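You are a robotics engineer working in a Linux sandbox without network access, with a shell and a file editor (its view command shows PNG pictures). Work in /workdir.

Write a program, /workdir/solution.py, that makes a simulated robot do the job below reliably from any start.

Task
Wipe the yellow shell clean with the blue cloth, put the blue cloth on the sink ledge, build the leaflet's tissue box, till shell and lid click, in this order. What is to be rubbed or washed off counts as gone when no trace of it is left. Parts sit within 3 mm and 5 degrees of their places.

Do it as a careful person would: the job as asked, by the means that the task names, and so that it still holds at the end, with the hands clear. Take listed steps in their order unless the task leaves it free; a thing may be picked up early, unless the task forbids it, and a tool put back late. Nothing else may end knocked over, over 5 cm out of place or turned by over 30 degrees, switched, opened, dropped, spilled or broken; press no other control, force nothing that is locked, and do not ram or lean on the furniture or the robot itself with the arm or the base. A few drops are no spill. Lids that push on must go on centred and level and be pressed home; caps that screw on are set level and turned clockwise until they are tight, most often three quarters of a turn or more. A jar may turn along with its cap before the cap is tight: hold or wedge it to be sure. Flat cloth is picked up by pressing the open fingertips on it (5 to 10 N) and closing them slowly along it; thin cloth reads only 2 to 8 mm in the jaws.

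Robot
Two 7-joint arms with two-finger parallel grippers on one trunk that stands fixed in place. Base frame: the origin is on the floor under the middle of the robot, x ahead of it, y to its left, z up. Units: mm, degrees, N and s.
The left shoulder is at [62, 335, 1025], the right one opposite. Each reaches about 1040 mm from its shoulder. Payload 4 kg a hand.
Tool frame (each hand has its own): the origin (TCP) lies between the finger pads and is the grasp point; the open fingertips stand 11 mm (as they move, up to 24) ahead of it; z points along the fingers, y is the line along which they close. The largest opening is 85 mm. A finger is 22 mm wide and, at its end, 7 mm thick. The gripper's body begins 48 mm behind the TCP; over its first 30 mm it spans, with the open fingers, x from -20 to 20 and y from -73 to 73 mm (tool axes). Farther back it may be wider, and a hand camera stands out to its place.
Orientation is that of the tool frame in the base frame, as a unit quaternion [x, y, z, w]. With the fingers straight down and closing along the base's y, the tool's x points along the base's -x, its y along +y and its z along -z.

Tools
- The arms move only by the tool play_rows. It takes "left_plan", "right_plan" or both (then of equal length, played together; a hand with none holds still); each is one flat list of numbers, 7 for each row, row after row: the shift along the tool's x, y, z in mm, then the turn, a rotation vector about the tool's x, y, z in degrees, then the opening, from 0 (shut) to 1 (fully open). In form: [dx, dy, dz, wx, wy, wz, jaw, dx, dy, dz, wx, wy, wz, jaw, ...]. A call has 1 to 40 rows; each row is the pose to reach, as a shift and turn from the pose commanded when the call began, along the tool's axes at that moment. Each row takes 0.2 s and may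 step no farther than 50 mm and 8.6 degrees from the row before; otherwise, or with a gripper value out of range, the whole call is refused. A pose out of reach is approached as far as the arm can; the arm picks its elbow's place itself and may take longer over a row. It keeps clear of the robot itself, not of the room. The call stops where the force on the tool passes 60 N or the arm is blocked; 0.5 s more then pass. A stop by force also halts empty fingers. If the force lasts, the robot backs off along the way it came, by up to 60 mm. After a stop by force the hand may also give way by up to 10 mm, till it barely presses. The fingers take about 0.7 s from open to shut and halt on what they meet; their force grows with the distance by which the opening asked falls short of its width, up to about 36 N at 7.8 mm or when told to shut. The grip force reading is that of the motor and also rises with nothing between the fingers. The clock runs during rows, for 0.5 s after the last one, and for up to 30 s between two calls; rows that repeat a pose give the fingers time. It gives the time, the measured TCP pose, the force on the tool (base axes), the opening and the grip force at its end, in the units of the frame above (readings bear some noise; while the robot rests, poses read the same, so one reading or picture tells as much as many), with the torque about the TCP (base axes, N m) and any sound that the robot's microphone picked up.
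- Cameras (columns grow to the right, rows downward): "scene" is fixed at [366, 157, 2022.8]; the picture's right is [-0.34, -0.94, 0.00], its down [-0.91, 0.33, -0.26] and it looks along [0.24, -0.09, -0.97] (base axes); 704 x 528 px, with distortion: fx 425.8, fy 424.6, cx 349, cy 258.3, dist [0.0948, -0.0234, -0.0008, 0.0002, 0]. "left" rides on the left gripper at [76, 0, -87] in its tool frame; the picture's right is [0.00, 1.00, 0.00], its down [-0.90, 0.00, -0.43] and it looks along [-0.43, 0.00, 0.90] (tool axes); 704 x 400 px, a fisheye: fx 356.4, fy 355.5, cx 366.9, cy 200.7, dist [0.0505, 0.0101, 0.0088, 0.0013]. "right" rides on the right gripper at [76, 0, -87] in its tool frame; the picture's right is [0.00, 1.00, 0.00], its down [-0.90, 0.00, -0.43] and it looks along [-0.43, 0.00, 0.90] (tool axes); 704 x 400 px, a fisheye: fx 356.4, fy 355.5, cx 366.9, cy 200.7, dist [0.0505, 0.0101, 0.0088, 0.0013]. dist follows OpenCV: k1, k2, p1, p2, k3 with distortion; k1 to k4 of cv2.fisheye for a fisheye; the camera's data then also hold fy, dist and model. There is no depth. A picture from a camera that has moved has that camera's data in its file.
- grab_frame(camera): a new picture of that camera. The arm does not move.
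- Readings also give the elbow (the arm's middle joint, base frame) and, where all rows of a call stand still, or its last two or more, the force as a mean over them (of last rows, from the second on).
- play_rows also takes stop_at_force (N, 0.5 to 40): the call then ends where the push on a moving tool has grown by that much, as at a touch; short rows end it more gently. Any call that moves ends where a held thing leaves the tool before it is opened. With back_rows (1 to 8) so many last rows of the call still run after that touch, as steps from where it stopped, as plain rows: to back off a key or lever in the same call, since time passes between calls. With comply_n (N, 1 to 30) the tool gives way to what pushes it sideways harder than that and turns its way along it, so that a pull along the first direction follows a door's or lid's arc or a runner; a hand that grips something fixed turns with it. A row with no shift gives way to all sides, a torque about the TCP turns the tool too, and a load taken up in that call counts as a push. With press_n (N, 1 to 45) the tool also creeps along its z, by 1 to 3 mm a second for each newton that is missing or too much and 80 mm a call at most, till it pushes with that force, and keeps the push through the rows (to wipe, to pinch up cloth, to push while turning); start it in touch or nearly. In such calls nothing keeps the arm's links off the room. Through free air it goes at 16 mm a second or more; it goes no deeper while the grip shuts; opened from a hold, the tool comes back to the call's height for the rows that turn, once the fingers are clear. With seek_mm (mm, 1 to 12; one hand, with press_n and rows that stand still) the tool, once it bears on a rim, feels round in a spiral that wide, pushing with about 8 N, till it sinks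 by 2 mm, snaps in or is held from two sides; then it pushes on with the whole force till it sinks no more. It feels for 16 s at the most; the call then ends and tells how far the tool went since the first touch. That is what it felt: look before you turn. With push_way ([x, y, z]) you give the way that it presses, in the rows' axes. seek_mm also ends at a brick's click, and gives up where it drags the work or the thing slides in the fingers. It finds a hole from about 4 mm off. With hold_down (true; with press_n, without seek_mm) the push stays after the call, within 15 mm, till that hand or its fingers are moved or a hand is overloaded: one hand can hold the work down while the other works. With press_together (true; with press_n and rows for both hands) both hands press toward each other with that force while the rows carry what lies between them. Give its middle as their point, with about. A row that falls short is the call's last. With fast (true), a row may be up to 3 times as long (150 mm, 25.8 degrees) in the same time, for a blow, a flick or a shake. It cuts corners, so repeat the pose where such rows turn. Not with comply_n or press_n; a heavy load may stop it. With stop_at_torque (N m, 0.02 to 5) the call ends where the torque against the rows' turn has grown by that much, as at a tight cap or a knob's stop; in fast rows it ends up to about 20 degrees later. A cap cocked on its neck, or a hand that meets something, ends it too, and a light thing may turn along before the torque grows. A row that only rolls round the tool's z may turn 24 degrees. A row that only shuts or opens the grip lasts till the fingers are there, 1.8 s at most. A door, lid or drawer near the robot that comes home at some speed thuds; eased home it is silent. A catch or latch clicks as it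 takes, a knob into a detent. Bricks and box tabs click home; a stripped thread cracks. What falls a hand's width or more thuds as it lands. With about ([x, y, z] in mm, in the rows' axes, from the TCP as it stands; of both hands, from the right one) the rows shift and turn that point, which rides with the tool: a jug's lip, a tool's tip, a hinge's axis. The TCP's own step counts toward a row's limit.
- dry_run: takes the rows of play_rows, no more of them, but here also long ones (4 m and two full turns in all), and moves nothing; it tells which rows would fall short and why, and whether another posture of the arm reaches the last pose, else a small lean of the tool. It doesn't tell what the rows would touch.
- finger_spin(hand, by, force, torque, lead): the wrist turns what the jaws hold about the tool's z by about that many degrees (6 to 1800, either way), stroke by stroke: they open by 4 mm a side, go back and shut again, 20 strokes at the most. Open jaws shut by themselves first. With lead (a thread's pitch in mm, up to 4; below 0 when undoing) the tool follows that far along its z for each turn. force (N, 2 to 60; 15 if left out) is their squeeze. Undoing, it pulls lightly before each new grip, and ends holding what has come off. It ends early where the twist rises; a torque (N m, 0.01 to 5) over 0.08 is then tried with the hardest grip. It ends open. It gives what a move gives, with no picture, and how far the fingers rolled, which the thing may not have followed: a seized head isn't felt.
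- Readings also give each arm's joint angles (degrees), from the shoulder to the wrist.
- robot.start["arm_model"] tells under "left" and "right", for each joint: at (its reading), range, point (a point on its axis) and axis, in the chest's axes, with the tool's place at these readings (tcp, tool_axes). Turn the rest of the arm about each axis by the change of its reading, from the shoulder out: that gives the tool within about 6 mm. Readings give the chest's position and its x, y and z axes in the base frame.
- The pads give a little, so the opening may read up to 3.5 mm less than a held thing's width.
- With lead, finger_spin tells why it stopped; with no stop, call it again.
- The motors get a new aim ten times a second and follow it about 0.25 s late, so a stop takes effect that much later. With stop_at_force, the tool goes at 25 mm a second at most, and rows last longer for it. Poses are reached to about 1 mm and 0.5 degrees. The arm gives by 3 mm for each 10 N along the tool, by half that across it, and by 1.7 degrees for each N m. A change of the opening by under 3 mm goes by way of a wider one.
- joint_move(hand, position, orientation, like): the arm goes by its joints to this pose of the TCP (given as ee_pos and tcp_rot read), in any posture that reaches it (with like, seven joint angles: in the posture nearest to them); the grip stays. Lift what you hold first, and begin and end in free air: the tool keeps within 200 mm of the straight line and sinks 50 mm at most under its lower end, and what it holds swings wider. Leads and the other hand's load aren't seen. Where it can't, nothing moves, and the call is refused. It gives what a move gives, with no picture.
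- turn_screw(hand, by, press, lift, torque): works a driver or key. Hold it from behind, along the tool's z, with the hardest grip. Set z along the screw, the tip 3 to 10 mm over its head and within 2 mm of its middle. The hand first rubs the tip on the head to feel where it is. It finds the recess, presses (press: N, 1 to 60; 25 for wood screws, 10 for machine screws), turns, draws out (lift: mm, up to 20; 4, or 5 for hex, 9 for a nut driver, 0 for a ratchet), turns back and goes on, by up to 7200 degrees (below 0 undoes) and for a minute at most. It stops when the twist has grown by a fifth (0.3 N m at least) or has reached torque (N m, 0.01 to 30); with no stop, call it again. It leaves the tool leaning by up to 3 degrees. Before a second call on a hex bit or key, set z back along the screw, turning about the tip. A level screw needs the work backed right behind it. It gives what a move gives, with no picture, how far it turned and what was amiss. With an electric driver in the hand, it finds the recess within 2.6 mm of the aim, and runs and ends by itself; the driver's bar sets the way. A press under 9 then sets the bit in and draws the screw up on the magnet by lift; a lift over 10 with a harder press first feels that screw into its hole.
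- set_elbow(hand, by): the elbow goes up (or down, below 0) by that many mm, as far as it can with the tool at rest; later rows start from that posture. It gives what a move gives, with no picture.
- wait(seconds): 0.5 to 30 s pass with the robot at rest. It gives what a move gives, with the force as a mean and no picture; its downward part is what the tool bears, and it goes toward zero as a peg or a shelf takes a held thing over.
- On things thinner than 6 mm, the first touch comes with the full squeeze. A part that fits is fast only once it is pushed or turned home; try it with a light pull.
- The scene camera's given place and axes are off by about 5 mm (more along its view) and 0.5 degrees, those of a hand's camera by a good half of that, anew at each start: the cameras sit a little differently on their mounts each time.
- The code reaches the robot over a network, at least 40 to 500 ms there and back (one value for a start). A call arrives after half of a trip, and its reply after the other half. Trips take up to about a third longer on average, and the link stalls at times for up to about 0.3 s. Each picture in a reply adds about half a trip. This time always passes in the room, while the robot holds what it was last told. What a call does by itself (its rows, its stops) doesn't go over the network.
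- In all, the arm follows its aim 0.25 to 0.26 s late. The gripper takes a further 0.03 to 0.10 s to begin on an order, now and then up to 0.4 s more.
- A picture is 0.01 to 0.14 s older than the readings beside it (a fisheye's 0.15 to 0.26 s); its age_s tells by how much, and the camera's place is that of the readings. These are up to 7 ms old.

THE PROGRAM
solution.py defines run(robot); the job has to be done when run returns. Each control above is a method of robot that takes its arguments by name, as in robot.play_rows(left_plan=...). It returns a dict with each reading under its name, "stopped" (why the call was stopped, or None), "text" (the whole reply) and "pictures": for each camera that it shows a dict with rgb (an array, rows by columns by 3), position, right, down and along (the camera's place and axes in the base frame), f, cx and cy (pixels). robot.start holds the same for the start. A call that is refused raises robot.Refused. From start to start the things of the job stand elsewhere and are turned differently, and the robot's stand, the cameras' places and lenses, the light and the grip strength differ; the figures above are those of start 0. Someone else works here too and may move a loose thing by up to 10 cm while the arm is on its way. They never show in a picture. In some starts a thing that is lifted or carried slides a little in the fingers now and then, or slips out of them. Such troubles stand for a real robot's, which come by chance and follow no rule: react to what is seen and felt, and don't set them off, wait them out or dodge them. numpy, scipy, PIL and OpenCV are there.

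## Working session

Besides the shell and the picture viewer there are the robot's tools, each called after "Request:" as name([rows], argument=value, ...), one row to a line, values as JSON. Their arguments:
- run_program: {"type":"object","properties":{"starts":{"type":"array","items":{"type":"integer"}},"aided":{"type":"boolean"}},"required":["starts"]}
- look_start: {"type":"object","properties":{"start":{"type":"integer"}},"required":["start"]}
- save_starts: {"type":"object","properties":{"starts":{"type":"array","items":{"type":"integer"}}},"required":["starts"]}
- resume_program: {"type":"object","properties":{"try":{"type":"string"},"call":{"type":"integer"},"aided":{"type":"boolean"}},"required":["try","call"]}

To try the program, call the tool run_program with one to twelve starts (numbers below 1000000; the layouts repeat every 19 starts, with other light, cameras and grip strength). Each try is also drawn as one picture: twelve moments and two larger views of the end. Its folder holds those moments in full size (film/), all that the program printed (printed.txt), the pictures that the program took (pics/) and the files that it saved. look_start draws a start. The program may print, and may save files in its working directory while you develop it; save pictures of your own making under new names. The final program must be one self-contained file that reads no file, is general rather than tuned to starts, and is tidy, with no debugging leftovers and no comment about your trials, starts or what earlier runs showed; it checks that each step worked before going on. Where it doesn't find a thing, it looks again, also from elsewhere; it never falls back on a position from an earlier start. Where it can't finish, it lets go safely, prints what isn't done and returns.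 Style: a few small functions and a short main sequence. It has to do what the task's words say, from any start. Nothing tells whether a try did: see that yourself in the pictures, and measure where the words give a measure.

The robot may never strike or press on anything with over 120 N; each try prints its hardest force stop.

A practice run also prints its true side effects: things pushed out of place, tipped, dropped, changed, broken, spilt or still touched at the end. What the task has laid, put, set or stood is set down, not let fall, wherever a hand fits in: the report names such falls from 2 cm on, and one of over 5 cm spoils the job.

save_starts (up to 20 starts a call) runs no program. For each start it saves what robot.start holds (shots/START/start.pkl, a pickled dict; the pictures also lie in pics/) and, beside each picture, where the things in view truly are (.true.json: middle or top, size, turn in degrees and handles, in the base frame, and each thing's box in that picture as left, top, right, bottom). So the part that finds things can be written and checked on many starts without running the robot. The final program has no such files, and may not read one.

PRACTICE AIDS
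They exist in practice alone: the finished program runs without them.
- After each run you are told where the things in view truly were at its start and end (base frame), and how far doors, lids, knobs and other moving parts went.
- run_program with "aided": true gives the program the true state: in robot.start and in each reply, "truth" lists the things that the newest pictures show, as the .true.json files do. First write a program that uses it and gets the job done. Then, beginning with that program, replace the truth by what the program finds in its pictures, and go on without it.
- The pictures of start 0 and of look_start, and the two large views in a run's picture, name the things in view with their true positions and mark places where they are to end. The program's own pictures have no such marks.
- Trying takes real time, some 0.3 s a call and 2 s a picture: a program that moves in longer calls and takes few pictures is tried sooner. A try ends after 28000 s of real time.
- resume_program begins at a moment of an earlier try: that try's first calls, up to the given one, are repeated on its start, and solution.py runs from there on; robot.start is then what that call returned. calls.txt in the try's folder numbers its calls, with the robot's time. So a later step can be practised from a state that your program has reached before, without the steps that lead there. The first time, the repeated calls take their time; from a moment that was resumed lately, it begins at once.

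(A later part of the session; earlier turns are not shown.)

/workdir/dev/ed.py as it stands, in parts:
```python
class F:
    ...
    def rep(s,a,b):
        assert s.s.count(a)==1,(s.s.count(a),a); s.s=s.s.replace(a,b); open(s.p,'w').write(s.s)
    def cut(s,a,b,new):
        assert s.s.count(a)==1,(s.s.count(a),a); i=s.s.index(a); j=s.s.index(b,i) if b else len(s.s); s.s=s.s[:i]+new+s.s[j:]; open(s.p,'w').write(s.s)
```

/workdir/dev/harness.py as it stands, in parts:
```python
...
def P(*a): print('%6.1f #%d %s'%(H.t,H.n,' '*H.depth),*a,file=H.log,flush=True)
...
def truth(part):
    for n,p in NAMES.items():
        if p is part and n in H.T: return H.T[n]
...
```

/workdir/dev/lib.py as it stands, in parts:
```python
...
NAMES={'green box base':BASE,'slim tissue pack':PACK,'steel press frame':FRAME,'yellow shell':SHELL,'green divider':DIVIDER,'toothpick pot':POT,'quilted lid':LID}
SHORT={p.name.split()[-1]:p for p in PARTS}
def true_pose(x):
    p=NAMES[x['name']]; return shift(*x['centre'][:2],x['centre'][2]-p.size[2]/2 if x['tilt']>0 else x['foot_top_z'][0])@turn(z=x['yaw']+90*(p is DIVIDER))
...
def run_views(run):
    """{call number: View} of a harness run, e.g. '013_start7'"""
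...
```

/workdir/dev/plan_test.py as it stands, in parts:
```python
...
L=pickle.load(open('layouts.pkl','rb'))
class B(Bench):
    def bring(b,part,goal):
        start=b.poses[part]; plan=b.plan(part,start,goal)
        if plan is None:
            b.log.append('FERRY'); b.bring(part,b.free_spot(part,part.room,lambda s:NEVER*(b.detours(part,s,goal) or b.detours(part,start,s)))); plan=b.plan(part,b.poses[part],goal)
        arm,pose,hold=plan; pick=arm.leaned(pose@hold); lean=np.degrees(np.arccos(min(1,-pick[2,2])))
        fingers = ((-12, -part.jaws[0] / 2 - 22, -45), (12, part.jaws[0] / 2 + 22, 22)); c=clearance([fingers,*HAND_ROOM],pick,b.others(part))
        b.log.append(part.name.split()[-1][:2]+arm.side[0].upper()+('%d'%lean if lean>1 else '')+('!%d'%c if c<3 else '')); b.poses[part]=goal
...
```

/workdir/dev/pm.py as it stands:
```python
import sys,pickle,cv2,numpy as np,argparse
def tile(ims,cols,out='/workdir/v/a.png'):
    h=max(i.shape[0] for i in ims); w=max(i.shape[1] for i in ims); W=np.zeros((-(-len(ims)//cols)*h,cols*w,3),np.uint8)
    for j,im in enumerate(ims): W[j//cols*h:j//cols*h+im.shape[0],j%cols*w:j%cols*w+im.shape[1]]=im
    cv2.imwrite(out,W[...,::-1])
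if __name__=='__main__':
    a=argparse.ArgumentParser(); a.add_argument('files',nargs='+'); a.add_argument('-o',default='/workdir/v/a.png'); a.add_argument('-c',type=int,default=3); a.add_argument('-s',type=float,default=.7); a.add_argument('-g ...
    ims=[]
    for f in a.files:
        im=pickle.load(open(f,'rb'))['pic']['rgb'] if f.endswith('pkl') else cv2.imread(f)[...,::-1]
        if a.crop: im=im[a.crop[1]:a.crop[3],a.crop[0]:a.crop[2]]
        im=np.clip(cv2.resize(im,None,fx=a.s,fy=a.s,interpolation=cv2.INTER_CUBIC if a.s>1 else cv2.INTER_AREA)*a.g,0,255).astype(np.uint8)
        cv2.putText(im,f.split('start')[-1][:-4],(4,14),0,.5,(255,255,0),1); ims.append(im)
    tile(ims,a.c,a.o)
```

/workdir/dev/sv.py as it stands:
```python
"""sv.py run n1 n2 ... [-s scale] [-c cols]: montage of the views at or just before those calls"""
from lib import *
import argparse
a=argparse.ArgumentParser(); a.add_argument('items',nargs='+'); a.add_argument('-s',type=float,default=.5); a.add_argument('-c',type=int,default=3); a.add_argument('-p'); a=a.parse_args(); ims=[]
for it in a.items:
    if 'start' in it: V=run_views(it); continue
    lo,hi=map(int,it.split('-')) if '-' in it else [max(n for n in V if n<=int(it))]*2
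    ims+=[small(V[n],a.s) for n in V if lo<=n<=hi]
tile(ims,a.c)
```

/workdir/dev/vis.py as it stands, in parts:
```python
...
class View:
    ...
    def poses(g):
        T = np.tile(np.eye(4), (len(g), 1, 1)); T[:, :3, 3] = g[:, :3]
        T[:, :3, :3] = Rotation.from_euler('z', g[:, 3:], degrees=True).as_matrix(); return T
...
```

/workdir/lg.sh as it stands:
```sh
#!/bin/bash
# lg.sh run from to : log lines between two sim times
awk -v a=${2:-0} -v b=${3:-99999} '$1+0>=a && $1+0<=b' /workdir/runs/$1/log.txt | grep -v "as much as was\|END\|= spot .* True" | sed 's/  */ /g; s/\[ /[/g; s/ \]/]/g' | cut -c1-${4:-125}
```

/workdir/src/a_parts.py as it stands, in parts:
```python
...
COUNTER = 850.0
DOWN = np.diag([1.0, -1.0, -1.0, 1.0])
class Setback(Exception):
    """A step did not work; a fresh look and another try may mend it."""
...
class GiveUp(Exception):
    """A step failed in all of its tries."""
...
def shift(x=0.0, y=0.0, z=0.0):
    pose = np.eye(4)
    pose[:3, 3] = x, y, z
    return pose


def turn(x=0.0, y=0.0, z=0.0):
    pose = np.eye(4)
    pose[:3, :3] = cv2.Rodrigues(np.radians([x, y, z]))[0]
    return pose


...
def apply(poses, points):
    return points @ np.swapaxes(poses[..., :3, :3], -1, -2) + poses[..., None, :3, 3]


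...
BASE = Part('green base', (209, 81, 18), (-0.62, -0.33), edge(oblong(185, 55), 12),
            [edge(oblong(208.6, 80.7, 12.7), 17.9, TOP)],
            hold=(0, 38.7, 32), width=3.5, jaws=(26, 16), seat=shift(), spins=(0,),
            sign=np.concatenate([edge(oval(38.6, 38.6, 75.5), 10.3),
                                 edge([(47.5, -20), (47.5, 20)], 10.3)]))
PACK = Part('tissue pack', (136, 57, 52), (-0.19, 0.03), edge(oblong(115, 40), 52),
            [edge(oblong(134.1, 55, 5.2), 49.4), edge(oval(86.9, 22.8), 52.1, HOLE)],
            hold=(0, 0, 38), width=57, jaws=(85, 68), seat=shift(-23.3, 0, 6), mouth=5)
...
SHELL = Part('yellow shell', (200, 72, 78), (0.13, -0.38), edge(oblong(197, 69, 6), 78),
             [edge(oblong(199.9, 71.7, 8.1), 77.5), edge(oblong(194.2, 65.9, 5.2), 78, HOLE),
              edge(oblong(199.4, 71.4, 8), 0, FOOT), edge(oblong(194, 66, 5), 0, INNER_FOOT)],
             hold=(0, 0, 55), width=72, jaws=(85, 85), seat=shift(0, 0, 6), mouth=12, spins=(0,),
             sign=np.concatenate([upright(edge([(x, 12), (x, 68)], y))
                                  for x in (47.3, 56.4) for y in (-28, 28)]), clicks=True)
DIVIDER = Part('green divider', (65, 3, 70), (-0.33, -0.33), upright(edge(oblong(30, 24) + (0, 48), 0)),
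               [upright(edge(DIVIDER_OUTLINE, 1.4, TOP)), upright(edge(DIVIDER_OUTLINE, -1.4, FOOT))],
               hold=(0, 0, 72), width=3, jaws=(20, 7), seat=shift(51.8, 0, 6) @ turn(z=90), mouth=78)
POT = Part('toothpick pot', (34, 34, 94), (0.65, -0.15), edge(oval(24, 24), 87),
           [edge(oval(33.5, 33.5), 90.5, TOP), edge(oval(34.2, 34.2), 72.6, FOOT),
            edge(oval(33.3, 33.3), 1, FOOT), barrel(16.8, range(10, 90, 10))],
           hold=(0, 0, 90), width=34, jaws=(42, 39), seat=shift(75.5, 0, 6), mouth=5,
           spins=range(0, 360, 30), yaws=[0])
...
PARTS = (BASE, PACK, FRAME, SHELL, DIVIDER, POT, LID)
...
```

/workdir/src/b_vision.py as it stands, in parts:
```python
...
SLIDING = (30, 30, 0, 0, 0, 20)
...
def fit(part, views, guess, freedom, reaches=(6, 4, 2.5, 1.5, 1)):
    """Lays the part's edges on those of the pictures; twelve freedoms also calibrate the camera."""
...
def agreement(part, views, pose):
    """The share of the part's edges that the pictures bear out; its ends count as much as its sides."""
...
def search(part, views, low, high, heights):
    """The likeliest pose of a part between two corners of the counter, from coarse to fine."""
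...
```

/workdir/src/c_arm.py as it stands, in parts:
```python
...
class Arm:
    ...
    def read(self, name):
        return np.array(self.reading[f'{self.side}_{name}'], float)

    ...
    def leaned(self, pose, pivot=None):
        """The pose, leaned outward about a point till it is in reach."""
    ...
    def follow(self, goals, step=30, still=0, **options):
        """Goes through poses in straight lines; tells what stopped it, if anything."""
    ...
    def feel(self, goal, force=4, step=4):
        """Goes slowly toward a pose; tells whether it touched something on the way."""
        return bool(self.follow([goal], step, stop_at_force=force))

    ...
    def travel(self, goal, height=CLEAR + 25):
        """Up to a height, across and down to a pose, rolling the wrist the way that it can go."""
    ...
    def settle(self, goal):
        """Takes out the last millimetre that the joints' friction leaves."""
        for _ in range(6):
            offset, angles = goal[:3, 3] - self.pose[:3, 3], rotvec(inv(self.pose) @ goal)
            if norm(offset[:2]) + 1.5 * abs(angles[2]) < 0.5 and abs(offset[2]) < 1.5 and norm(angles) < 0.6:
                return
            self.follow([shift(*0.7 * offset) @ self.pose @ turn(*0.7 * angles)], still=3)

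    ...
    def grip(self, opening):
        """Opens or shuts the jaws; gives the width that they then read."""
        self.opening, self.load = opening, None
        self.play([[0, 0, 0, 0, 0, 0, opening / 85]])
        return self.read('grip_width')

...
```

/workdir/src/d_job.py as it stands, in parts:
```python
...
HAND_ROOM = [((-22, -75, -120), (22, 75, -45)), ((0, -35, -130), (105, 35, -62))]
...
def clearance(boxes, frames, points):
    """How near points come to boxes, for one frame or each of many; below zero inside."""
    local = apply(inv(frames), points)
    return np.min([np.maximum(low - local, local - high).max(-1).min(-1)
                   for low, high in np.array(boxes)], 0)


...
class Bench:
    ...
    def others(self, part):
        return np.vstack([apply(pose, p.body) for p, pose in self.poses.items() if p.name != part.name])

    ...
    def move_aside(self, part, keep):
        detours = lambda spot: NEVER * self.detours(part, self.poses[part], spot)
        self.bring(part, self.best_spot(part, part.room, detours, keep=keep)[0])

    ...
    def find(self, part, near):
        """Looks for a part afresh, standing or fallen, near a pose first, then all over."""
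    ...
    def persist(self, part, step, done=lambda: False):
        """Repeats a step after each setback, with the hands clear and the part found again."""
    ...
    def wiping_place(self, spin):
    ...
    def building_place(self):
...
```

```bash
cd /workdir; ./lg.sh 021_start42 560 900 150
```

```text
 560.6 #249 = inspect L err [0.2 0.2 0.] yaw -0.1 tilt 0.0/0 ag 0.95
 560.6 #249 = seated True ag 0.94 true off seat [0.3 -1. 0.] yaw 0 tilt 0
 560.6 #249 fit_in frame
 569.5 #255 = inspect L err [0.2 0.3 0.] yaw -0.0 tilt 0.0/0 ag 0.96
 582.8 #261 = locate frame err [-0.5 -0.1 0.9] yaw -0.3 tilt 0.0/0 ag [0.92, 0.82]
 604.7 #273 = grasp L w 56.1 lean 0
 612.6 #277 = check_hold err [-0.4 0.4 1.8] yaw 0.0 tilt 1.0/0 ag 0.75
 630.3 #286 = feel touch (712,220,928|0) short 7.0 F [-0.6 0.2 -0.4]
 630.3 #286 = insert true off seat [-0.7 0. 1.5] yaw 0 tilt 1
 658.1 #304 = inspect L err [0.2 0.3 0.] yaw -0.0 tilt 0.0/0 ag 0.95
 658.1 #304 = seated True ag 0.81 true off seat [0.3 0. 0.] yaw 0 tilt 0
 658.1 #304 fit_in shell
 666.8 #310 = inspect L err [0.1 0.4 0.] yaw -0.0 tilt 0.0/0 ag 0.95
 679.9 #316 = locate shell err [0.3 -0.4 0.4] yaw 0.3 tilt 0.0/0 ag [0.8, 0.72]
 699.3 #326 = grasp L w 71.9 lean 0
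 709.6 #330 = check_hold err [0. 0. 1.] yaw -0.2 tilt 0.2/0 ag 0.85
 729.5 #339 ~ heard: snap
 729.5 #339 = feel touch (688,220,912|-0) short 3.9 F [-0.2 0.3 -2.4]
 729.5 #339 = insert true off seat [0. 0. 0.] yaw 0 tilt 0
 734.0 #342 = seated True ag 0.85 true off seat [0. 0. 0.] yaw 0 tilt 0
 734.0 #342 fit_in divider
 741.1 #348 = inspect L err [0. -0.5 0.] yaw -0.3 tilt 0.0/0 ag 0.82
 754.0 #354 = locate divider err [-0. 0.4 0.6] yaw 0.1 tilt 0.0/0 ag [0.87, 0.86]
 777.5 #367 = grasp L w 2.8 lean 0
 783.6 #369 = check_hold err [-0.4 0.1 0.4] yaw 0.2 tilt 0.0/0 ag 0.86
 791.7 #372 = insert true off seat [-1. 0.8 15.] yaw 0 tilt 0
 793.3 #373 ~MOVED frame [711.0, 219.0, 916.0] -> [715.0, 219.0, 916.0] yaw -180.0 180.0 tilt 0 tcp [637. 219. 943.]
 793.3 #373 ~MOVED divider [637.0, 220.0, 906.0] -> [636.0, 220.0, 891.0] yaw 180.0 180.0 tilt 0 tcp [637. 219. 943.]
 806.0 #381 = inspect L err [-0.1 -0.5 0.] yaw -0.3 tilt 0.0/0 ag 0.83
 814.3 #384 = feel touch (630,218,950|-0) short 6.1 F [-0.2 -0.4 0.4]
 816.2 #385 = press 6 z 949.8 F [-0.7 1.4 5.5]
 819.8 #387 = height_of -0.5
 819.8 #387 = seated True ag 0.83 true off seat [-1. -0.2 0.] yaw 0 tilt 0
 819.8 #387 fit_in pot
 827.3 #393 = inspect L err [-0.1 -0.3 0.] yaw -0.3 tilt 0.0/0 ag 0.85
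 839.3 #399 = locate pot err [0.3 -0. 0.8] yaw 0.0 tilt 0.0/0 ag [0.84, 0.88]
 853.9 #407 = grasp L w 34.2 lean 0
 863.6 #412 = check_hold err [-0.2 0.5 0.6] yaw 0.0 tilt 0.6/1 ag 0.84
 872.7 #415 = feel touch (614,220,947|-0) short 3.5 F [0.3 -0.3 0.7]
 872.7 #415 = insert true off seat [-0.5 -1. 0.] yaw 15 tilt 1
 884.9 #424 = inspect L err [-0.2 -0.6 0.] yaw -0.4 tilt 0.0/0 ag 0.75
 884.9 #424 = seated True ag 0.67 true off seat [0.5 -1. 0.] yaw 15 tilt 0
 884.9 #424 fit_in lid
 893.3 #430 = inspect L err [-0.2 -0.7 0.] yaw -0.4 tilt 0.0/0 ag 0.83
```

```bash
cd /workdir/dev; python3 sv.py 021_start42 261 348 381 393 -s 0.9 -c 2; cd ..; grep -h "insert true\|MOVED frame\|MOVED divider" runs/021_start*/log.txt | grep -A2 " 1[0-9]\.[0-9]*\] yaw" | sed 's/  */ /g' | cut -c1-140
```

```text
(no output)
```

View /workdir/v/a.png

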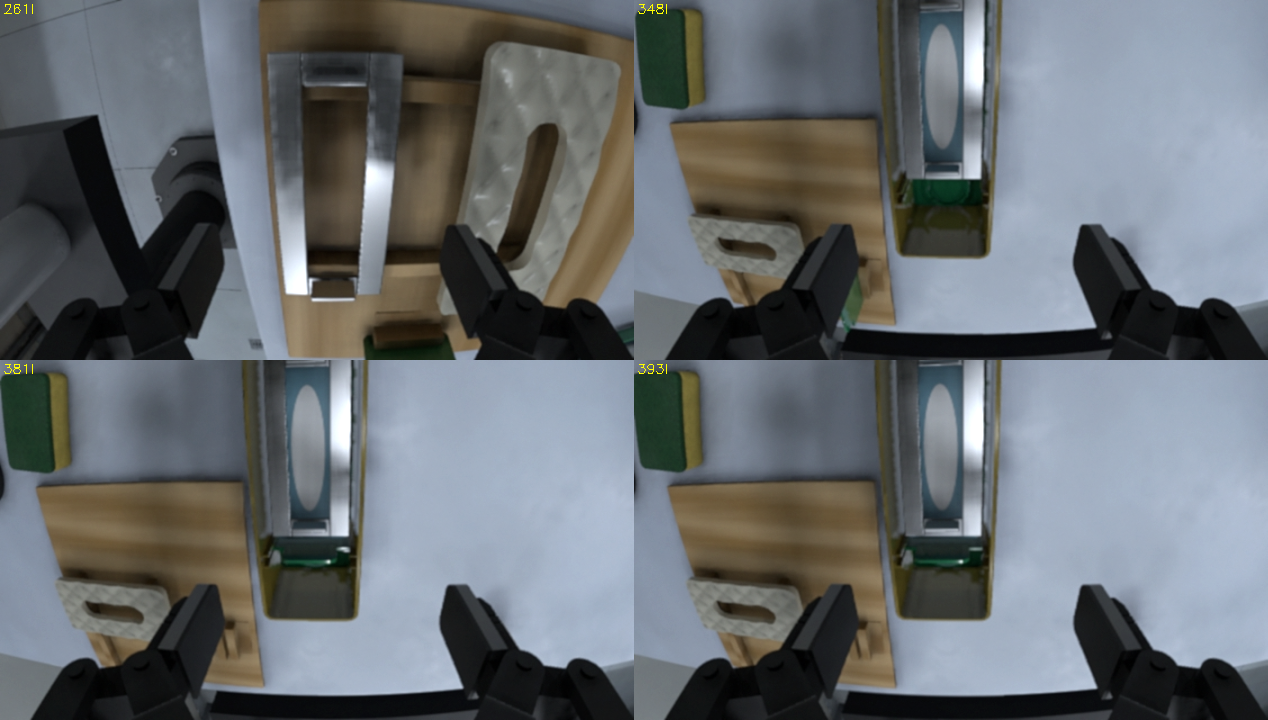

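```bash
cd /workdir; grep "check_hold" runs/01[6-9]_start*/log.txt runs/02[01]_start*/log.txt | awk '$NF<0.66' | sed 's/  */ /g; s/runs.//; s/.log.txt//' | cut -c1-130; python3 - <<'E'
import glob,re,numpy as np,collections
c=collections.Counter()
for f in sorted(glob.glob('/workdir/runs/0*_start*/log.txt')):
    for l in open(f):
        m=re.search(r'~MOVED (\w+) \[(.*?)\] -> \[(.*?)\].*tcp \[(.*?)\]',l)
        if m:
            a=np.array(eval(m[2]));b=np.array(eval(m[3])); t=np.array(m[4].split(),float)
            if 55<np.linalg.norm(a-b)<102 and abs(a[2]-b[2])<1 and len(t)==3:
                c[m[1]]+=1
                if int(f.split('/')[3][:3])>=16: print(f.split('/')[3],l.split()[0],m[1],round(np.linalg.norm(a-b)),(t-a))
print(c)
E
```

```text
020_start21: 229.3 #126 = check_hold err [-0.6 -0.7 0.8] yaw -0.1 tilt 0.5/1 ag 0.48
020_start25: 471.1 #285 = check_hold derr [ 0.1 -1.8 1. ] (667,-1,1032|90) tilt 45.5/44 ag 0.6
021_start32: 416.8 #217 = check_hold err [ 1.4 -2.1 -2.7] yaw 0.9 tilt 1.9/6 ag 0.61
021_start34: 531.3 #284 = check_hold err [ 2.1 -0.4 -15.4] yaw 0.2 tilt 0.2/1 ag 0.43
021_start39: 374.0 #164 = check_hold err [-0.1 -0.7 2.2] yaw 0.1 tilt 0.4/1 ag 0.49
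021_start39: 796.2 #391 = check_hold err [-0.3 -0.2 0.5] yaw 0.0 tilt 0.4/1 ag 0.61
021_start43: 665.4 #382 = check_hold err [0.5 0.2 0.8] yaw -0.2 tilt 0.2/0 ag 0.63
016_start25 117.2 base 57 [11. 39. 40.]
021_start34 144.7 shell 56 [-1. -1. 69.]
021_start37 385.6 pack 99 [-6.  0. 58.]
021_start38 354.1 shell 81 [31. 94. 91.]
021_start41 512.5 shell 57 [ 0. -1. 70.]
Counter({'shell': 4, 'base': 1, 'pack': 1})
```

```bash
cd /workdir; ./lg.sh 021_start34 514 600 150; echo; ./lg.sh 021_start38 330 400; echo; ./lg.sh 021_start32 400 440; ./lg.sh 020_start21 215 240;  ./lg.sh 021_start39 360 380; grep -h MOVED runs/021_start{36,41,43,38}/log.txt | sed 's/  */ /g' | cut -c1-140
```

```text
 514.3 #273 = feel touch (510,131,891|-104) short 3.7 F [0.3 1.1 1.6]
 524.8 #280 ~MOVED pack [510.0, 130.0, 876.0] -> [506.0, 130.0, 878.0] yaw 76.0 76.0 tilt 2 tcp [506. 131. 878.]
 524.8 #280 = grasp L w 57.2 lean 3
 531.3 #284 = check_hold err [2.1 -0.4 -15.4] yaw 0.2 tilt 0.2/1 ag 0.43
 547.6 #293 = insert true off seat [-1.3 -1.1 12.] yaw 0 tilt 1
 548.7 #294 ~MOVED pack [497.0, -131.0, 894.0] -> [497.0, -129.0, 882.0] yaw 114.0 113.0 tilt 0 tcp [497. -130. 893.]
 557.1 #302 = inspect L err [-0.4 0.3 0.] yaw 0.1 tilt 0.0/0 ag 0.94
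 557.1 #302 = seated True ag 0.96 true off seat [0.6 -1.9 0.] yaw -1 tilt 0
 557.1 #302 fit_in frame
 563.7 #308 = inspect L err [-0.5 0.7 0.] yaw 0.2 tilt 0.0/0 ag 0.96
 575.9 #314 = locate frame err [0.2 0. 0.8] yaw -0.2 tilt 0.0/0 ag [0.93, 0.82]
 595.2 #327 = grasp L w 56.0 lean 0

 340.3 #151 = marks spin 0 n 0 
 347.4 #154 = find_cloth (540,-525,858|-20) true [542.0, -529.0, 870.0]
 347.4 #154 place_base
 347.4 #154 bring base (605,-15,850|180)
 354.1 #155 ~MOVED shell [713.0, -188.0, 889.0] -> [675.0, -260.0, 889.0] yaw -30.0 -31.0 tilt 0 tcp [744. -94. 980.]
 362.2 #160 = locate base err [0.1 0.2 -0.1] yaw -0.3 tilt 0.0/0 ag [0.91, 0.9]
 381.9 #171 = grasp R w 4.0 lean 2
 386.6 #173 ~SLID base [0.4 0.2 3.7] tilt 2 tcp (603,-52,1007|-0) w 4.0
 386.6 #173 = check_hold err [0.3 -0.5 4.] yaw -0.2 tilt 0.4/2 ag 0.9
 391.3 #175 = feel touch (605,-55,885|0) short 14.5 F [0.2 -0.3 1.5]

 410.0 #213 = grasp L w 62.5 lean 9
 411.6 #214 ~SLID pack [-0. -0.8 4.3] tilt 3 tcp (806,308,921|-62) w 59.8
 416.8 #217 = check_hold err [1.4 -2.1 -2.7] yaw 0.9 tilt 1.9/6 ag 0.61
 428.0 #223 = insert true off seat [1.3 -0. 1.] yaw 1 tilt 2
 437.8 #232 = inspect L err [-0. -0.2 0.] yaw 0.4 tilt 0.0/0 ag 0.96
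 437.8 #232 = seated True ag 0.96 true off seat [0.8 -0.9 0.] yaw 1 tilt 0
 437.8 #232 fit_in frame
 223.3 #124 = grasp R w 4.0 lean 0
 229.3 #126 = check_hold err [-0.6 -0.7 0.8] yaw -0.1 tilt 0.5/1 ag 0.48
 233.7 #128 = feel touch (505,100,883|-0) short 13.1 F [0.5 0.3 0.2]
 367.4 #162 = grasp R w 3.9 lean 2
 374.0 #164 = check_hold err [-0.1 -0.7 2.2] yaw 0.1 tilt 0.4/1 ag 0.49
 378.8 #166 = feel touch (558,63,883|-0) short 13.2 F [-0.1 -2.1 0.7]
 194.1 #100 ~MOVED shell [557.0, -241.0, 889.0] -> [527.0, -286.0, 889.0] yaw -30.0 -31.0 tilt 0 tcp [ 576. -206. 959.]
 551.1 #302 ~MOVED divider [565.0, 263.0, 894.0] -> [584.0, 265.0, 894.0] yaw -90.0 -90.0 tilt 4 tcp [533. 268. 995.]
 867.5 #506 ~MOVED divider [547.0, 58.0, 907.0] -> [548.0, 59.0, 891.0] yaw -60.0 -60.0 tilt 0 tcp [547. 58. 943.]
 512.5 #276 ~MOVED shell [457.0, -245.0, 889.0] -> [434.0, -297.0, 889.0] yaw 16.0 18.0 tilt 0 tcp [ 457. -246. 959.]
 513.9 #277 ~MOVED shell [434.0, -297.0, 889.0] -> [432.0, -301.0, 889.0] yaw 18.0 18.0 tilt 0 tcp [ 457. -246. 960.]
 632.3 #348 ~MOVED frame [472.0, 45.0, 916.0] -> [472.0, 48.0, 916.0] yaw 90.0 90.0 tilt 0 tcp [471. -30. 943.]
 632.3 #348 ~MOVED divider [471.0, -30.0, 904.0] -> [471.0, -29.0, 891.0] yaw -90.0 -90.0 tilt 0 tcp [471. -30. 943.]
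 192.1 #104 ~MOVED shell [512.0, -264.0, 889.0] -> [505.0, -211.0, 889.0] yaw 0.0 -1.0 tilt 0 tcp [ 510. -229. 961.]
 676.2 #388 ~MOVED divider [466.0, -135.0, 905.0] -> [467.0, -135.0, 891.0] yaw -90.0 -90.0 tilt 0 tcp [ 466. -135. 943.]
 354.1 #155 ~MOVED shell [713.0, -188.0, 889.0] -> [675.0, -260.0, 889.0] yaw -30.0 -31.0 tilt 0 tcp [744. -94. 980.]
 798.8 #400 ~MOVED divider [553.0, -15.0, 906.0] -> [553.0, -15.0, 891.0] yaw 180.0 180.0 tilt 0 tcp [554. -16. 944.]
```

```bash
cd /workdir; python3 - <<'E'
import glob,re
for f in sorted(glob.glob('/workdir/runs/01[6-9]_start*/log.txt')+glob.glob('/workdir/runs/02*_start*/log.txt')):
    for l in open(f):
        m=re.search(r'= (locate|inspect|calibrate|seated True).* ag \[?([\d., ]+)',l)
        if m and min(float(x) for x in m[2].replace(',',' ').split())<0.64: print(f.split('/')[3],re.sub(' +',' ',l)[:120].strip())
E
```

```text
016_start21 173.3 #88 = locate base err [-0. -0.6 1.1] yaw 0.1 tilt 0.0/0 ag [0.93, 0.49]
016_start21 869.7 #561 = locate pot err [ 0.5 -0.3 1.2] yaw 0.0 tilt 0.0/0 ag [0.74, 0.53]
016_start22 191.0 #80 = locate base err [-0.3 -0.2 0.9] yaw 0.0 tilt 0.0/0 ag [0.93, 0.49]
016_start24 278.4 #164 = inspect L err [-0.1 0.3 0. ] yaw -0.5 tilt 0.0/0 ag 0.61
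016_start27 103.0 #49 = calibrate err [0.1 0.3 0. ] yaw -0.1 tilt 0.0/0 ag [0.75, 0.63, 0.78]
016_start28 250.5 #116 = inspect L err [-0.1 -0.1 0. ] yaw 0.3 tilt 0.0/0 ag 0.61
018_start22 187.7 #79 = locate base err [0.2 0.1 1. ] yaw 0.3 tilt 0.0/0 ag [0.93, 0.49]
018_start22 569.6 #275 = locate pot_ derr [-0.1 -0.2 1. ] (582,-60,851|-127) tilt 0.0/90 ag [0.63, 0.76]
018_start24 425.2 #247 = locate divider_ derr [ 644.1 1777. 878.9] (743,447,878|-10) tilt 2.7/90 ag [0.56, 0.55]
018_start24 523.8 #304 = locate divider_ derr [ 646.6 1805.5 878.1] (746,475,878|-4) tilt 3.6/90 ag [0.5, 0.52]
018_start24 622.0 #358 = locate divider_ derr [ 648.6 1819.1 878.6] (748,489,878|-2) tilt 2.8/90 ag [0.52, 0.53]
018_start24 719.3 #411 = locate divider_ derr [ 652. 1840.9 878.5] (751,511,878|3) tilt 4.3/90 ag [0.5, 0.5]
019_start25 471.8 #281 = seated True ag 0.63 true off seat [0.5 0. 0. ] yaw -60 tilt 0
020_start21 166.8 #85 = locate base err [ 0.3 -0.3 1. ] yaw -0.1 tilt 0.0/0 ag [0.93, 0.49]
020_start21 208.1 #113 = locate base err [0. 0.6 1. ] yaw -0.2 tilt 0.0/0 ag [0.93, 0.48]
020_start22 656.1 #323 = seated True ag 0.62 true off seat [0.2 0.4 0. ] yaw -8 tilt 0
021_start32 455.8 #244 = locate frame err [-0.4 -0.5 0.3] yaw -0.0 tilt 0.0/0 ag [0.92, 0.63]
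021_start36 450.0 #233 = locate base err [ 0. -0.2 0.9] yaw -0.4 tilt 0.0/0 ag [0.93, 0.62]
021_start39 342.1 #147 = locate base err [ 0.4 -0.1 0.9] yaw -0.1 tilt 0.0/0 ag [0.93, 0.49]
021_start39 400.7 #176 = locate base err [-0.3 -0. 1.1] yaw -0.2 tilt 0.0/0 ag [0.93, 0.49]
021_start41 418.3 #217 = inspect L err [ 0.5 -0.3 0. ] yaw -0.1 tilt 0.0/0 ag 0.61
021_start43 489.0 #269 = inspect L err [ 0.2 -0. 0. ] yaw -0.1 tilt 0.0/0 ag 0.62
021_start43 653.6 #376 = locate divider err [ 0.1 -0.4 1.1] yaw 1.1 tilt 0.0/0 ag [0.82, 0.63]
```

```bash
cd /workdir/dev; cat lib.py | head -60; cat ed.py; cat plan_test.py | head -70
```

```text
import pickle,os,glob,sys,time
exec(compile(open('/workdir/src/a_parts.py').read()+open('/workdir/src/b_vision.py').read(),'ab','exec'))
from pm import tile
np.set_printoptions(suppress=True,linewidth=200)
NAMES={'green box base':BASE,'slim tissue pack':PACK,'steel press frame':FRAME,'yellow shell':SHELL,'green divider':DIVIDER,'toothpick pot':POT,'quilted lid':LID}
SHORT={p.name.split()[-1]:p for p in PARTS}
def true_pose(x):
    p=NAMES[x['name']]; return shift(*x['centre'][:2],x['centre'][2]-p.size[2]/2 if x['tilt']>0 else x['foot_top_z'][0])@turn(z=x['yaw']+90*(p is DIVIDER))
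def diff(T,G,sym=180):
    D=inv(G)@T; return np.r_[D[:3,3],np.degrees(np.arcsin(D[:2,2])),(yaw_of(D)+sym/2)%sym-sym/2]
def draw(v,part,T,scale=2,crop=True,gain=1.3,edges=None):
    im=cv2.resize(np.clip(v.rgb*gain*(.6+.4*v.clear[...,None]),0,255).astype(np.uint8),None,fx=scale,fy=scale,interpolation=cv2.INTER_CUBIC)
    px,n,sh=v.trace(part.edges if edges is None else edges,T)
    for p in px[sh]: cv2.circle(im,(int(((p.real+.5)*scale-.5)*16),int(((p.imag+.5)*scale-.5)*16)),12,(255,0,255),-1,cv2.LINE_AA,4)
    if crop and sh.any():
        p=px[sh]*scale; im=im[max(int(p.imag.min())-20,0):int(p.imag.max())+20,max(int(p.real.min())-20,0):int(p.real.max())+20]
    return im
S10=[0,1,3,6,8,9,12,13,15,16]; NOM=shift(76,0,-87)@turn(y=-25.5)@turn(z=90); M10=pickle.load(open('/workdir/dev/mounts.pkl','rb')); _C={}
def raw10(s,n): return pickle.load(open(f'/workdir/runs/010_start{s}/{n}.pkl','rb'))
def view10(s,n):
    d=raw10(s,n); c=d['cam']; r=d['read']
    T=shift(*r[c+'_ee_pos']); T[:3,:3]=Rotation.from_quat(r[c+'_tcp_rot']).as_matrix()
    if (s,c) not in _C:
        C=_C[s,c]=Camera(d['pic'],T); C.mount=NOM@nudge(M10[s,c]); C.white=np.median(chroma(raw10(s,'sv_'+c)['pic']['rgb'][:230]),(0,1))
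    v=View(d['pic'],_C[s,c],T,r[c+'_grip_width']); v.things={x['name']:x for x in d['truth']}
    v.truth={NAMES[x['name']]:true_pose(x) for x in d['truth'] if x['name'] in NAMES}
    return v
import json
BYNAME={p.name:p for p in PARTS}; BYNAME.update({p.name+'_':p.twin for p in (POT,DIVIDER)})
def run_views(run):
    """{call number: View} of a harness run, e.g. '013_start7'"""
    out={}; D='/workdir/runs/'+run; M=pickle.load(open(D+'/views.pkl','rb')); F=sorted(f for f in glob.glob(D+'/pics/*.png') if not os.path.basename(f).startswith('000'))
    F.sort(key=lambda f:int(os.path.basename(f).split('_')[0]))
    assert len(F)==len(M),(len(F),len(M))
    class Lazy(dict):
        def __getitem__(s,n):
            m,f=dict.__getitem__(s,n); pic=json.load(open(f[:-3]+'json')); pic['rgb']=cv2.imread(f)[...,::-1]
            C=Camera(pic,m['tool']); C.given=C.mount; C.mount=m['mount']; C.white=m['white']; v=View(pic,C,m['tool'],m['opening']); v.n=n; v.side=m['side']; v.raw=pic['rgb']
            v.things=m['truth']; v.truth={NAMES[k]:true_pose(x) for k,x in m['truth'].items() if k in NAMES}; v.poses={BYNAME[k]:T for k,T in m['poses'].items()}; return v
    return Lazy({m['n']:(m,f) for m,f in zip(M,F)})
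def label(im,t):
    im=np.ascontiguousarray(im); cv2.putText(im,str(t),(3,13),0,.45,(255,255,0),1); return im
def small(v,s=.5,g=1.2): return label(np.clip(cv2.resize(v.raw,None,fx=s,fy=s,interpolation=cv2.INTER_AREA)*g,0,255).astype(np.uint8),'%d%s'%(v.n,v.side[0]))
class F:
    def __init__(s,n): s.p='/workdir/src/'+{'a':'a_parts','b':'b_vision','c':'c_arm','d':'d_job'}.get(n,n)+'.py'; s.s=open(s.p).read()
    def rep(s,a,b):
        assert s.s.count(a)==1,(s.s.count(a),a); s.s=s.s.replace(a,b); open(s.p,'w').write(s.s)
    def cut(s,a,b,new):
        assert s.s.count(a)==1,(s.s.count(a),a); i=s.s.index(a); j=s.s.index(b,i) if b else len(s.s); s.s=s.s[:i]+new+s.s[j:]; open(s.p,'w').write(s.s)
from lib import *
import lay
exec(open('/workdir/src/c_arm.py').read()+open('/workdir/src/d_job.py').read())
class Rb: start=pickle.load(open('/workdir/shots/0/start.pkl','rb'))
L=pickle.load(open('layouts.pkl','rb'))
class B(Bench):
    def bring(b,part,goal):
        start=b.poses[part]; plan=b.plan(part,start,goal)
        if plan is None:
            b.log.append('FERRY'); b.bring(part,b.free_spot(part,part.room,lambda s:NEVER*(b.detours(part,s,goal) or b.detours(part,start,s)))); plan=b.plan(part,b.poses[part],goal)
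        arm,pose,hold=plan; pick=arm.leaned(pose@hold); lean=np.degrees(np.arccos(min(1,-pick[2,2])))
        fingers = ((-12, -part.jaws[0] / 2 - 22, -45), (12, part.jaws[0] / 2 + 22, 22)); c=clearance([fingers,*HAND_ROOM],pick,b.others(part))
        b.log.append(part.name.split()[-1][:2]+arm.side[0].upper()+('%d'%lean if lean>1 else '')+('!%d'%c if c<3 else '')); b.poses[part]=goal
def draw2(im,b):
    im=im//3
    for n,p in NAMES.items(): cv2.polylines(im,[lay.px(apply(b.poses[p],np.array([(a*p.size[0]/2,c*p.size[1]/2,0) for a,c in((1,1),(1,-1),(-1,-1),(-1,1))])))],True,lay.COL[n],1,cv2.LINE_AA)
    return im
if __name__=='__main__':
  ims=[]
  for i,T in L.items():
    t0=time.time(); b=B(Rb); b.poses={NAMES[n]:true_pose(x) for n,x in T.items() if n in NAMES}
    b.low=np.array(T['blue cloth']['centre'][:2])+(-57,125); b.high=np.array([b.low[0]+420,b.poses[DIVIDER][1,3]-60]); log=b.log=[]
    try:
        f=b.wiping_place(np.eye(4)); log.append('W%d,%d,%d c%d p%d'%(*f[:2,3],yaw_of(f),clearance(WIPE_ROOM,f,b.others(SHELL)),tilt_of(b.pinch(f)@DOWN))); b.bring(SHELL,f); log.append('|')
        box=b.building_place()
        if box is not b.poses[BASE]:
            log.append('B%d,%d,%d c%d'%(*box[:2,3],yaw_of(box),clearance(BUILD_ROOM,box,b.others(BASE)))); b.bring(BASE,box)
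        b.built.append(BASE); log.append('|'); ims.append(draw2(lay.canvas(T,str(i)),b))
        for p in PARTS[1:]: b.bring(p,box@p.seat); b.built.append(p)
    except GiveUp as e: log.append(str(e))
    print(i,' '.join(log),'%.0fs'%(time.time()-t0))
  tile(ims,4)
```

```bash
cd /workdir/dev; cat > u12.py <<'E'
from lib import *
import re
for s in range(32,44):
    run=f'021_start{s}'; V=run_views(run); out=[]; part=None
    for l in open(f'/workdir/runs/{run}/log.txt'):
        m=re.search(r'#(\d+) += check_hold',l)
        g=re.search(r'= locate (\w+)',l)
        if g: part=SHORT.get(g[1])
        if m and part in (PACK,SHELL):
            v=V[int(m[1])]; T=v.truth[part]
            a=[agreement(part,[v],fit(part,[v],T@shift(x),SLIDING)) for x in (0,-90,-55,55,90)]
            out.append(part.name[-4:]+' '+' '.join('%d'%(100*x) for x in a))
    print(s,' | '.join(out))
E
python3 u12.py
```

```text
32 hell 74 26 21 37 41 | pack 48 17 19 19 36 | hell 25 17 19 38 16
33 hell 69 21 11 24 36 | pack 73 50 28 19 18 | hell 75 26 41 27 42
34 hell 75 39 14 41 39 | hell 64 21 21 19 38 | pack 88 23 29 35 41 | hell 56 21 30 54 43
35 hell 60 23 17 23 29 | pack 75 15 20 13 23 | hell 69 20 19 15 34 | hell 71 45 30 30 25
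36 hell 79 24 20 33 36 | hell 76 25 14 19 35 | pack 76 31 22 26 19 | hell 68 17 36 43 43
37 hell 78 29 23 67 29
38 hell 38 12 20 12 17 | pack 67 52 35 19 16 | hell 83 46 50 47 44
39 hell 80 27 19 31 19 | pack 64 18 20 21 38 | hell 69 38 24 32 27
40 hell 74 39 22 43 36 | pack 40 16 14 19 24 | pack 64 13 16 28 38 | hell 61 13 19 47 32
41 hell 83 24 21 39 19 | pack 78 18 31 18 19 | hell 74 18 29 42 36
42 hell 19 36 7 37 10 | pack 74 45 24 22 12 | hell 71 43 29 33 29
43 hell 82 46 23 16 39 | hell 78 27 22 20 40 | pack 71 13 15 46 42 | hell 60 15 28 51 37
```

```bash
cd /workdir; rm -rf src_021; cp -r src src_021; cd dev; python3 - <<'E'
from ed import F
a=F('a'); d=F('d')
a.rep('''class Part:
''','''def holds_at(x, y, z):
    """The hand's poses, fingers down, at a point of a part and at its mirror image."""
    return [shift(x, side * y, z) @ turn(z=flip) @ DOWN
            for side in ((1, -1) if y else (1,)) for flip in (0, 180)]


class Part:
''')
a.rep('''        self.holds = [shift(hold[0], side * hold[1], hold[2]) @ turn(z=flip) @ DOWN
                      for side in ((1, -1) if hold[1] else (1,)) for flip in (0, 180)]
        self.width, self.jaws, self.seat, self.mouth = width, jaws, seat, mouth
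        self.spins, self.yaws, self.sign, self.clicks = spins, yaws, sign, clicks
''','''        self.holds, self.width, self.jaws = holds_at(*hold), width, jaws
        self.seat, self.mouth, self.clicks = seat, mouth, clicks
        self.spins, self.yaws, self.sign = spins, yaws, sign
''')
a.rep("hold=(0, 0, 72), width=3,","hold=(0, 0, 78), width=3,")
a.rep("PARTS = (BASE","SHELL_WALLS = holds_at(0, 34.5, 60)\nPARTS = (BASE")
d.rep('''HAND_ROOM = [((-22, -75, -120), (22, 75, -45)), ((0, -35, -130), (105, 35, -62))]
''','')
d.rep('''def squared(grip, hold):''','''def pinched(part, hold):
    """The part whose jaw figures apply: a hold on the shell's wall is like that on the base's."""
    return BASE if hold[1, 3] else part


def hand_room(part, hold):
    """The boxes, in the tool's axes, that the fingers, the hand's body and its camera take up."""
    inner, outer = pinched(part, hold).width / 2, pinched(part, hold).jaws[0] / 2
    return [((-12, inner, -45), (12, outer + 14, 22)), ((-12, -outer - 14, -45), (12, -inner, 22)),
            ((-20, inner, -45), (20, outer + 30, -18)), ((-20, -outer - 30, -45), (20, -inner, -18)),
            ((-22, -75, -120), (22, 75, -45)), ((0, -35, -130), (105, 35, -62))]


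def squared(grip, hold):''')
d.rep('''    def plan(self, part, start, goal, arms=None):
        """The best (arm, start, hold) to carry a part to a goal in one grasp, or None."""
        options = []
''','''    def loose(self):
        """The parts that stand free on the counter."""
        return [part for part in (BASE, PACK, SHELL, POT) if part in self.poses and part not in self.built]

    def crowd(self, part, pose, hold):
        """The other parts that the hand would meet in taking one."""
        return [p for p, place in self.poses.items() if p.name != part.name
                and clearance(hand_room(part, hold), pose @ hold, apply(place, p.body)) < 1]

    def plan(self, part, start, goal, arms=None):
        """The best (arm, start, hold) to carry a part to a goal in one grasp, or None."""
        options, holds = [], part.holds
        if part is SHELL and self.crowd(part, start, holds[0]):
            holds = SHELL_WALLS if goal[2, 3] < COUNTER + 3 else []
''')
d.rep("for p in starts for h in part.holds):","for p in starts for h in holds):")
d.rep('''                fingers = ((-12, -part.jaws[0] / 2 - 22, -45), (12, part.jaws[0] / 2 + 22, 22))
                room = clearance([fingers, *HAND_ROOM], np.array([pick, place]), self.others(part))
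''','''                room = clearance(hand_room(part, hold), np.array([pick, place]), self.others(part))
''')
d.rep('''        spots = spots[inside & (clearance(*keep, bodies) > 8 if keep else True)]
''','''        usable = inside & (clearance(*keep, bodies) > 8 if keep else True)
        spots, bodies = spots[usable], bodies[usable]
''')
d.rep('''                 - np.where(space < 0, 25, space).min(0).clip(max=25) / 50)
''','''                 - np.where(space < 0, 25, space).min(0).clip(max=25) / 50)
        for p in {PACK, SHELL}.intersection(others).difference(self.built):
            costs += 0.5 * (clearance(p.room, self.poses[p], bodies) < 0)
''')
d.rep('''        movable = {BASE, PACK, SHELL, POT}.difference(self.built)
''','''        movable = self.loose()
''')
d.rep('''        if min(agreement(part, [view], pose) for view in views) < 0.45:
            raise Setback('it is not where it was')
        if part is POT:''','''        if min(agreement(part, [view], pose) for view in views) < (0.4 if part is BASE else 0.45):
            raise Setback('it is not where it was')
        if part is POT:''')
d.rep('''        """Repeats a step after each setback, with the hands clear and the part found again."""
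        for _ in range(8):''','''        """Repeats a step after each setback, with the hands clear and the things found again."""
        for attempt in range(8):''')
d.rep('''                self.find(part, self.poses[part])
        raise GiveUp(f'the {part.name} could not be handled')''','''                for thing in dict.fromkeys([*self.loose(), part]) if attempt % 2 else [part]:
                    self.find(thing, self.poses[thing])
        raise GiveUp(f'the {part.name} could not be handled')''')
d.rep('''        arm.grip(part.jaws[0] if not hold[1, 3] else BASE.jaws[0])
''','''        arm.grip(pinched(part, hold).jaws[0])
''')
d.rep('''        arm.follow([above], 10)
        arm.settle(above)
''','''        if arm.feel(above, 6, 6):
            raise Setback('the fingers met something')
        arm.settle(above)
''')
d.rep("arm.grip(0) - (BASE.width if hold[1, 3] else part.width) <","arm.grip(0) - pinched(part, hold).width <")
d.rep('''        for _ in range(4):
            start = self.poses[part]
''','''        for _ in range(5):
            start = self.poses[part]
''')
d.rep('''            arm, self.poses[part], hold = plan
''','''            arm, self.poses[part], hold = plan
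            if self.make_room(part, hold):
                continue
''')
d.rep('''    def fetch(self, part, goal, arms=None):''','''    def make_room(self, part, hold):
        """Moves away a tall neighbour that the hand would meet; tells whether there was one."""
        pose = self.poses[part]
        for other in self.crowd(part, pose, hold):
            if other in (SHELL, POT) and other not in self.built and part.name != POT.name:
                self.persist(other, lambda: self.move_aside(other, (part.room, pose)))
                return True

    def fetch(self, part, goal, arms=None):''')
d.rep('''        arm.travel(arm.leaned(shift(z=35) @ goal @ inv(arm.held)), 0)
        arm.feel(arm.leaned(shift(z=-12) @ goal @ inv(arm.held)))
''','''        place = goal @ inv(arm.held)
        if arm.feel(arm.leaned(shift(z=35) @ place), 4, 6):
            raise Setback('something is in the way')
        arm.feel(arm.leaned(shift(z=-12) @ place))
''')
d.rep('''        arm.grip(part.jaws[1])
''','''        arm.grip(min(part.jaws[1], arm.read('grip_width') + 15))
''')
d.rep("hold = shift(0, 34.5, 60) @ DOWN @ turn(y=pitch)","hold = SHELL_WALLS[0] @ turn(y=pitch)")
d.rep("seat[2, 3] + 90 - goal[2, 3]","seat[2, 3] + 97 - goal[2, 3]")
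p=F('../dev/plan_test')
p.rep("""        fingers = ((-12, -part.jaws[0] / 2 - 22, -45), (12, part.jaws[0] / 2 + 22, 22)); c=clearance([fingers,*HAND_ROOM],pick,b.others(part))
""","""        b.poses[part]=pose
        if b.make_room(part,hold): b.log.append('ROOM'); return b.bring(part,goal)
        c=clearance(hand_room(part,hold),pick,b.others(part))
        if part is SHELL and hold[1,3]: b.log.append('WALL')
""")
E
python3 plan_test.py
```

```text
0 W712,-198,-30 c4 p29 shR | B607,-3,180 c9 shR ROOM baR1 | paL frL shR diL poR liL 3s
1 W557,-113,-30 c13 p0 shR | B557,112,180 c12 baR2 | paL!0 frL shR diL poR liL 2s
2 W507,-183,0 c27 p0 shR | paL B522,27,-135 c9 baR2 | paL frL shL diL poR liL 4s
3 W472,-253,15 c28 p10 shR | B472,17,119 c26 baR | paL frL shR diL poR liL 2s
4 W522,-173,0 c41 p0 shL | B627,7,-149 c2 baR | paL frL shL diL poL liL 2s
5 W507,-268,0 c27 p14 shR | B522,-103,165 c21 baR | paL frL shR diL poL liL 2s
6 W657,-128,-45 c12 p19 shR | shR B597,37,-90 c17 baL4 | paL9 frL shR diL poR liL 6s
7 W522,-173,15 c82 p0 shR | B522,22,15 c29 baL | paL frL shR diL poL5 liL 2s
8 W507,-248,-15 c25 p10 shR | | paL frL shR diL FERRY poR poL liL 2s
9 W457,-173,-15 c29 p0 shL | B472,22,165 c68 baL | paL frL shR diL poR liL 2s
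10 W737,-238,-15 c11 p40 shR | B572,2,150 c35 baR | paL frL shR diL poR liL 2s
11 poR W472,-173,15 c47 p0 shR | | paL frL shR diL poL liL 2s
12 W472,-173,0 c142 p0 shR | B472,7,165 c35 baR | paL frL shR diL poL liL 2s
13 W607,-203,-15 c31 p19 shR | B622,22,135 c27 baL | paL8 frL shR diL poR liL 2s
14 W507,-23,-15 c8 p0 shR | B522,-173,-15 c23 shL ROOM baR | paL frL shL diR poR liL 3s
15 poR W457,-273,-30 c12 p10 shR | | paL frL shR diL poL liL 2s
16 W522,-168,0 c129 p0 shR | | paL frL shL diL poL liL 1s
17 W572,-243,-30 c26 p19 shR | B572,27,119 c74 baR | paL frL shR diL poR liL 3s
18 W622,-168,0 c12 p14 shR | B622,27,165 c49 baR | paL7 frL shR diL poL liL 2s
```

```bash
cd /workdir/dev; python3 - <<'E'
from ed import F
d=F('d')
d.cut('''    return [((-12, inner, -45)''','''

def squared''','''    return [((-12, inner, -48), (12, outer + 14, 22)), ((-12, -outer - 14, -48), (12, -inner, 22)),
            ((-20, inner, -48), (20, outer + 30, -18)), ((-20, -outer - 30, -48), (20, -inner, -18)),
            ((-22, -75, -120), (22, 75, -48)), ((0, -35, -130), (105, 35, -62))]
''')
p=F('../dev/plan_test')
p.rep("('!%d'%c if c<3 else '')","('!%d%s'%(c,[q.name for q in b.crowd(part,pose,hold)]) if c<3 else '')")
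E
python3 plan_test.py | grep -n 'ROOM\|!\|WALL\|no place'
cat > plan_fuzz.py <<'E'
from plan_test import *
import sys,multiprocessing as mp
def overlap(b,p,T):
    box=[(np.r_[-p.size[:2]/2-3,-300],np.r_[p.size[:2]/2+3,300])]
    body=apply(T,p.body)
    return clearance(box,T,b.others(p))<0 or (body[:,:2]<b.low).any() or (body[:,:2]>b.high+10).any()
def one(seed):
    rng=np.random.default_rng(seed); i=seed%19; T=L[i]
    b=B(Rb); b.poses={NAMES[n]:true_pose(x) for n,x in T.items() if n in NAMES}
    b.low=np.array(T['blue cloth']['centre'][:2])+(-57,125); b.high=np.array([b.low[0]+420,b.poses[DIVIDER][1,3]-60]); log=b.log=[]
    def move(p):
        for _ in range(50):
            a=rng.uniform(0,7); N=shift(*rng.uniform(55,100)*np.array([np.cos(a),np.sin(a)]))@b.poses[p]
            if not overlap(b,p,N): b.poses[p]=N; log.append('*'); return
    when=rng.integers(4)
    try:
        if when==0: move(SHELL)
        f=b.wiping_place(np.eye(4)); b.bring(SHELL,f); log.append('|')
        if when==1: move(SHELL)
        box=b.building_place()
        if box is not b.poses[BASE]: b.bring(BASE,box)
        b.built.append(BASE); log.append('|')
        for p in PARTS[1:]:
            if (when,p) in ((2,PACK),(3,SHELL)): move(p)
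            b.bring(p,box@p.seat); b.built.append(p)
    except (GiveUp,RecursionError) as e: log.append('FAIL '+str(e))
    return seed,i,' '.join(log)
if __name__=='__main__':
    with mp.Pool(6) as P:
        for r in P.imap(one,range(int(sys.argv[1]))):
            if any(k in r[2] for k in ('ROOM','WALL','!','FAIL')): print(*r)
E
nproc; time OMP_NUM_THREADS=1 python3 plan_fuzz.py 190
```

```text
1:0 W712,-198,-30 c4 p29 shR | B607,-3,180 c9 shR ROOM baR1 | paL frL shR diL poR liL 3s
2:1 W557,-113,-30 c13 p0 shR | B557,112,180 c12 baR2 | paL!0['green base'] frL shR diL poR liL 3s
15:14 W507,-23,-15 c8 p0 shR | B522,-173,-15 c23 baR!2[] | paL frL shR diR poR liL 3s
2
0 0 shR | shR ROOM baR1 | paL frL * shR diL poR liL
1 1 shR | * baR2 | paL!0['green base'] frL shR diL poR liL
13 13 shR | baL | paL8 frL * FERRY WALL shR shR diL poR liL
14 14 * shR | baR!2[] | paL frL shR diR poR liL
19 0 shR | shR ROOM baR1 | * paL1 frL shR diL poR liL
20 1 shR | baR2 | paL!0['green base'] frL * shR diL poR liL
21 2 shR | * baR | paL!1[] frL shR diL poR liL
32 13 shR | baL | paL8 frL * FERRY WALL shR shR diL poR liL
33 14 shR | baR!2[] | paL frL * shR diR poR liL
36 17 shR | * baL | paL frL shR!1[] diL poR liL
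38 0 * shR9 | baR1!1[] | paL frL shR diL poR liL
39 1 shR | baR2 | paL!0['green base'] frL * shR diL poR liL
51 13 shR | * baL | paL8 frL FERRY WALL shR shR diL poR liL
52 14 shR | baR!2[] | paL frL * shR diR poR liL
57 0 * shR | shR ROOM baR1 | paL frL shR diL poR liL
71 14 shR | baR!2[] | paL frL * shR diR poR liL
76 0 shR | shR ROOM baR1 | * paL frL shR diL poR liL
77 1 * shR | baR2 | paL!0['green base'] frL shR diL poR liL
81 5 * WALL shR | baR | paL frL shR diL poL liL
89 13 shR | baL | paL8 frL * FERRY WALL shR shR diL poR liL
90 14 shR | baR!2[] | * paL frL shR diR poR liL
93 17 shR | baR | paL frL * FERRY WALL shR shR diL poR liL
95 0 shR | * baR1!0[] | paL!-2['green base'] frL shR3 diL poR liL
96 1 shR | baR2 | paL!0['green base'] frL * shR diL poR liL
98 3 shR | * poR ROOM baL | paL frL shL diL poR!-4['yellow shell', 'steel frame'] liL
109 14 shR | baR!2[] | * paL frL shR diR poR liL
114 0 * shR | shR ROOM baR1 | paL frL shR diL poR liL
118 4 shL | * paL shR ROOM baR | paL frL shL diL poL liL
128 14 shR | baR!2[] | * paL frL shR diR poR liL
131 17 shR | * baL | paL frL FERRY WALL shR shR diL poR liL
133 0 shR | shR ROOM baR1 | * paL!-2['green base'] frL shR diL poR liL
134 1 shR | baR2 | paL!0['green base'] frL * shR diL poR liL
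135 2 shR | * paL baR!2[] | paL frL FERRY WALL shR shR diL poR liL
146 13 shR | baL | paL8 frL * FERRY WALL shR shR diL poR liL
147 14 * shR | baR!2[] | paL frL shR diR poR liL
152 0 shR | shR ROOM baR1 | * paL frL shR diL poR liL
154 2 shR | * baR | paL!1[] frL shR diL poR liL
161 9 shL | baL | paL frL * shR!1[] diL poR liL
166 14 shR | baR!2[] | paL frL * shR diR poR liL
171 0 shR | shR ROOM baR1 | paL frL * shR diL poR liL
172 1 shR | * baR2 | paL!0['green base'] frL shR diL poR liL
173 2 shR | paL baR2 | paL frL * FERRY WALL shR shL diL poR liL
174 3 shR | * baR!2[] | paL frL shR diL poR liL
188 17 shR | * baR | paL frL FERRY WALL shR shR diL poR liL
real	5m49.056s
user	10m38.450s
sys	0m35.719s
```

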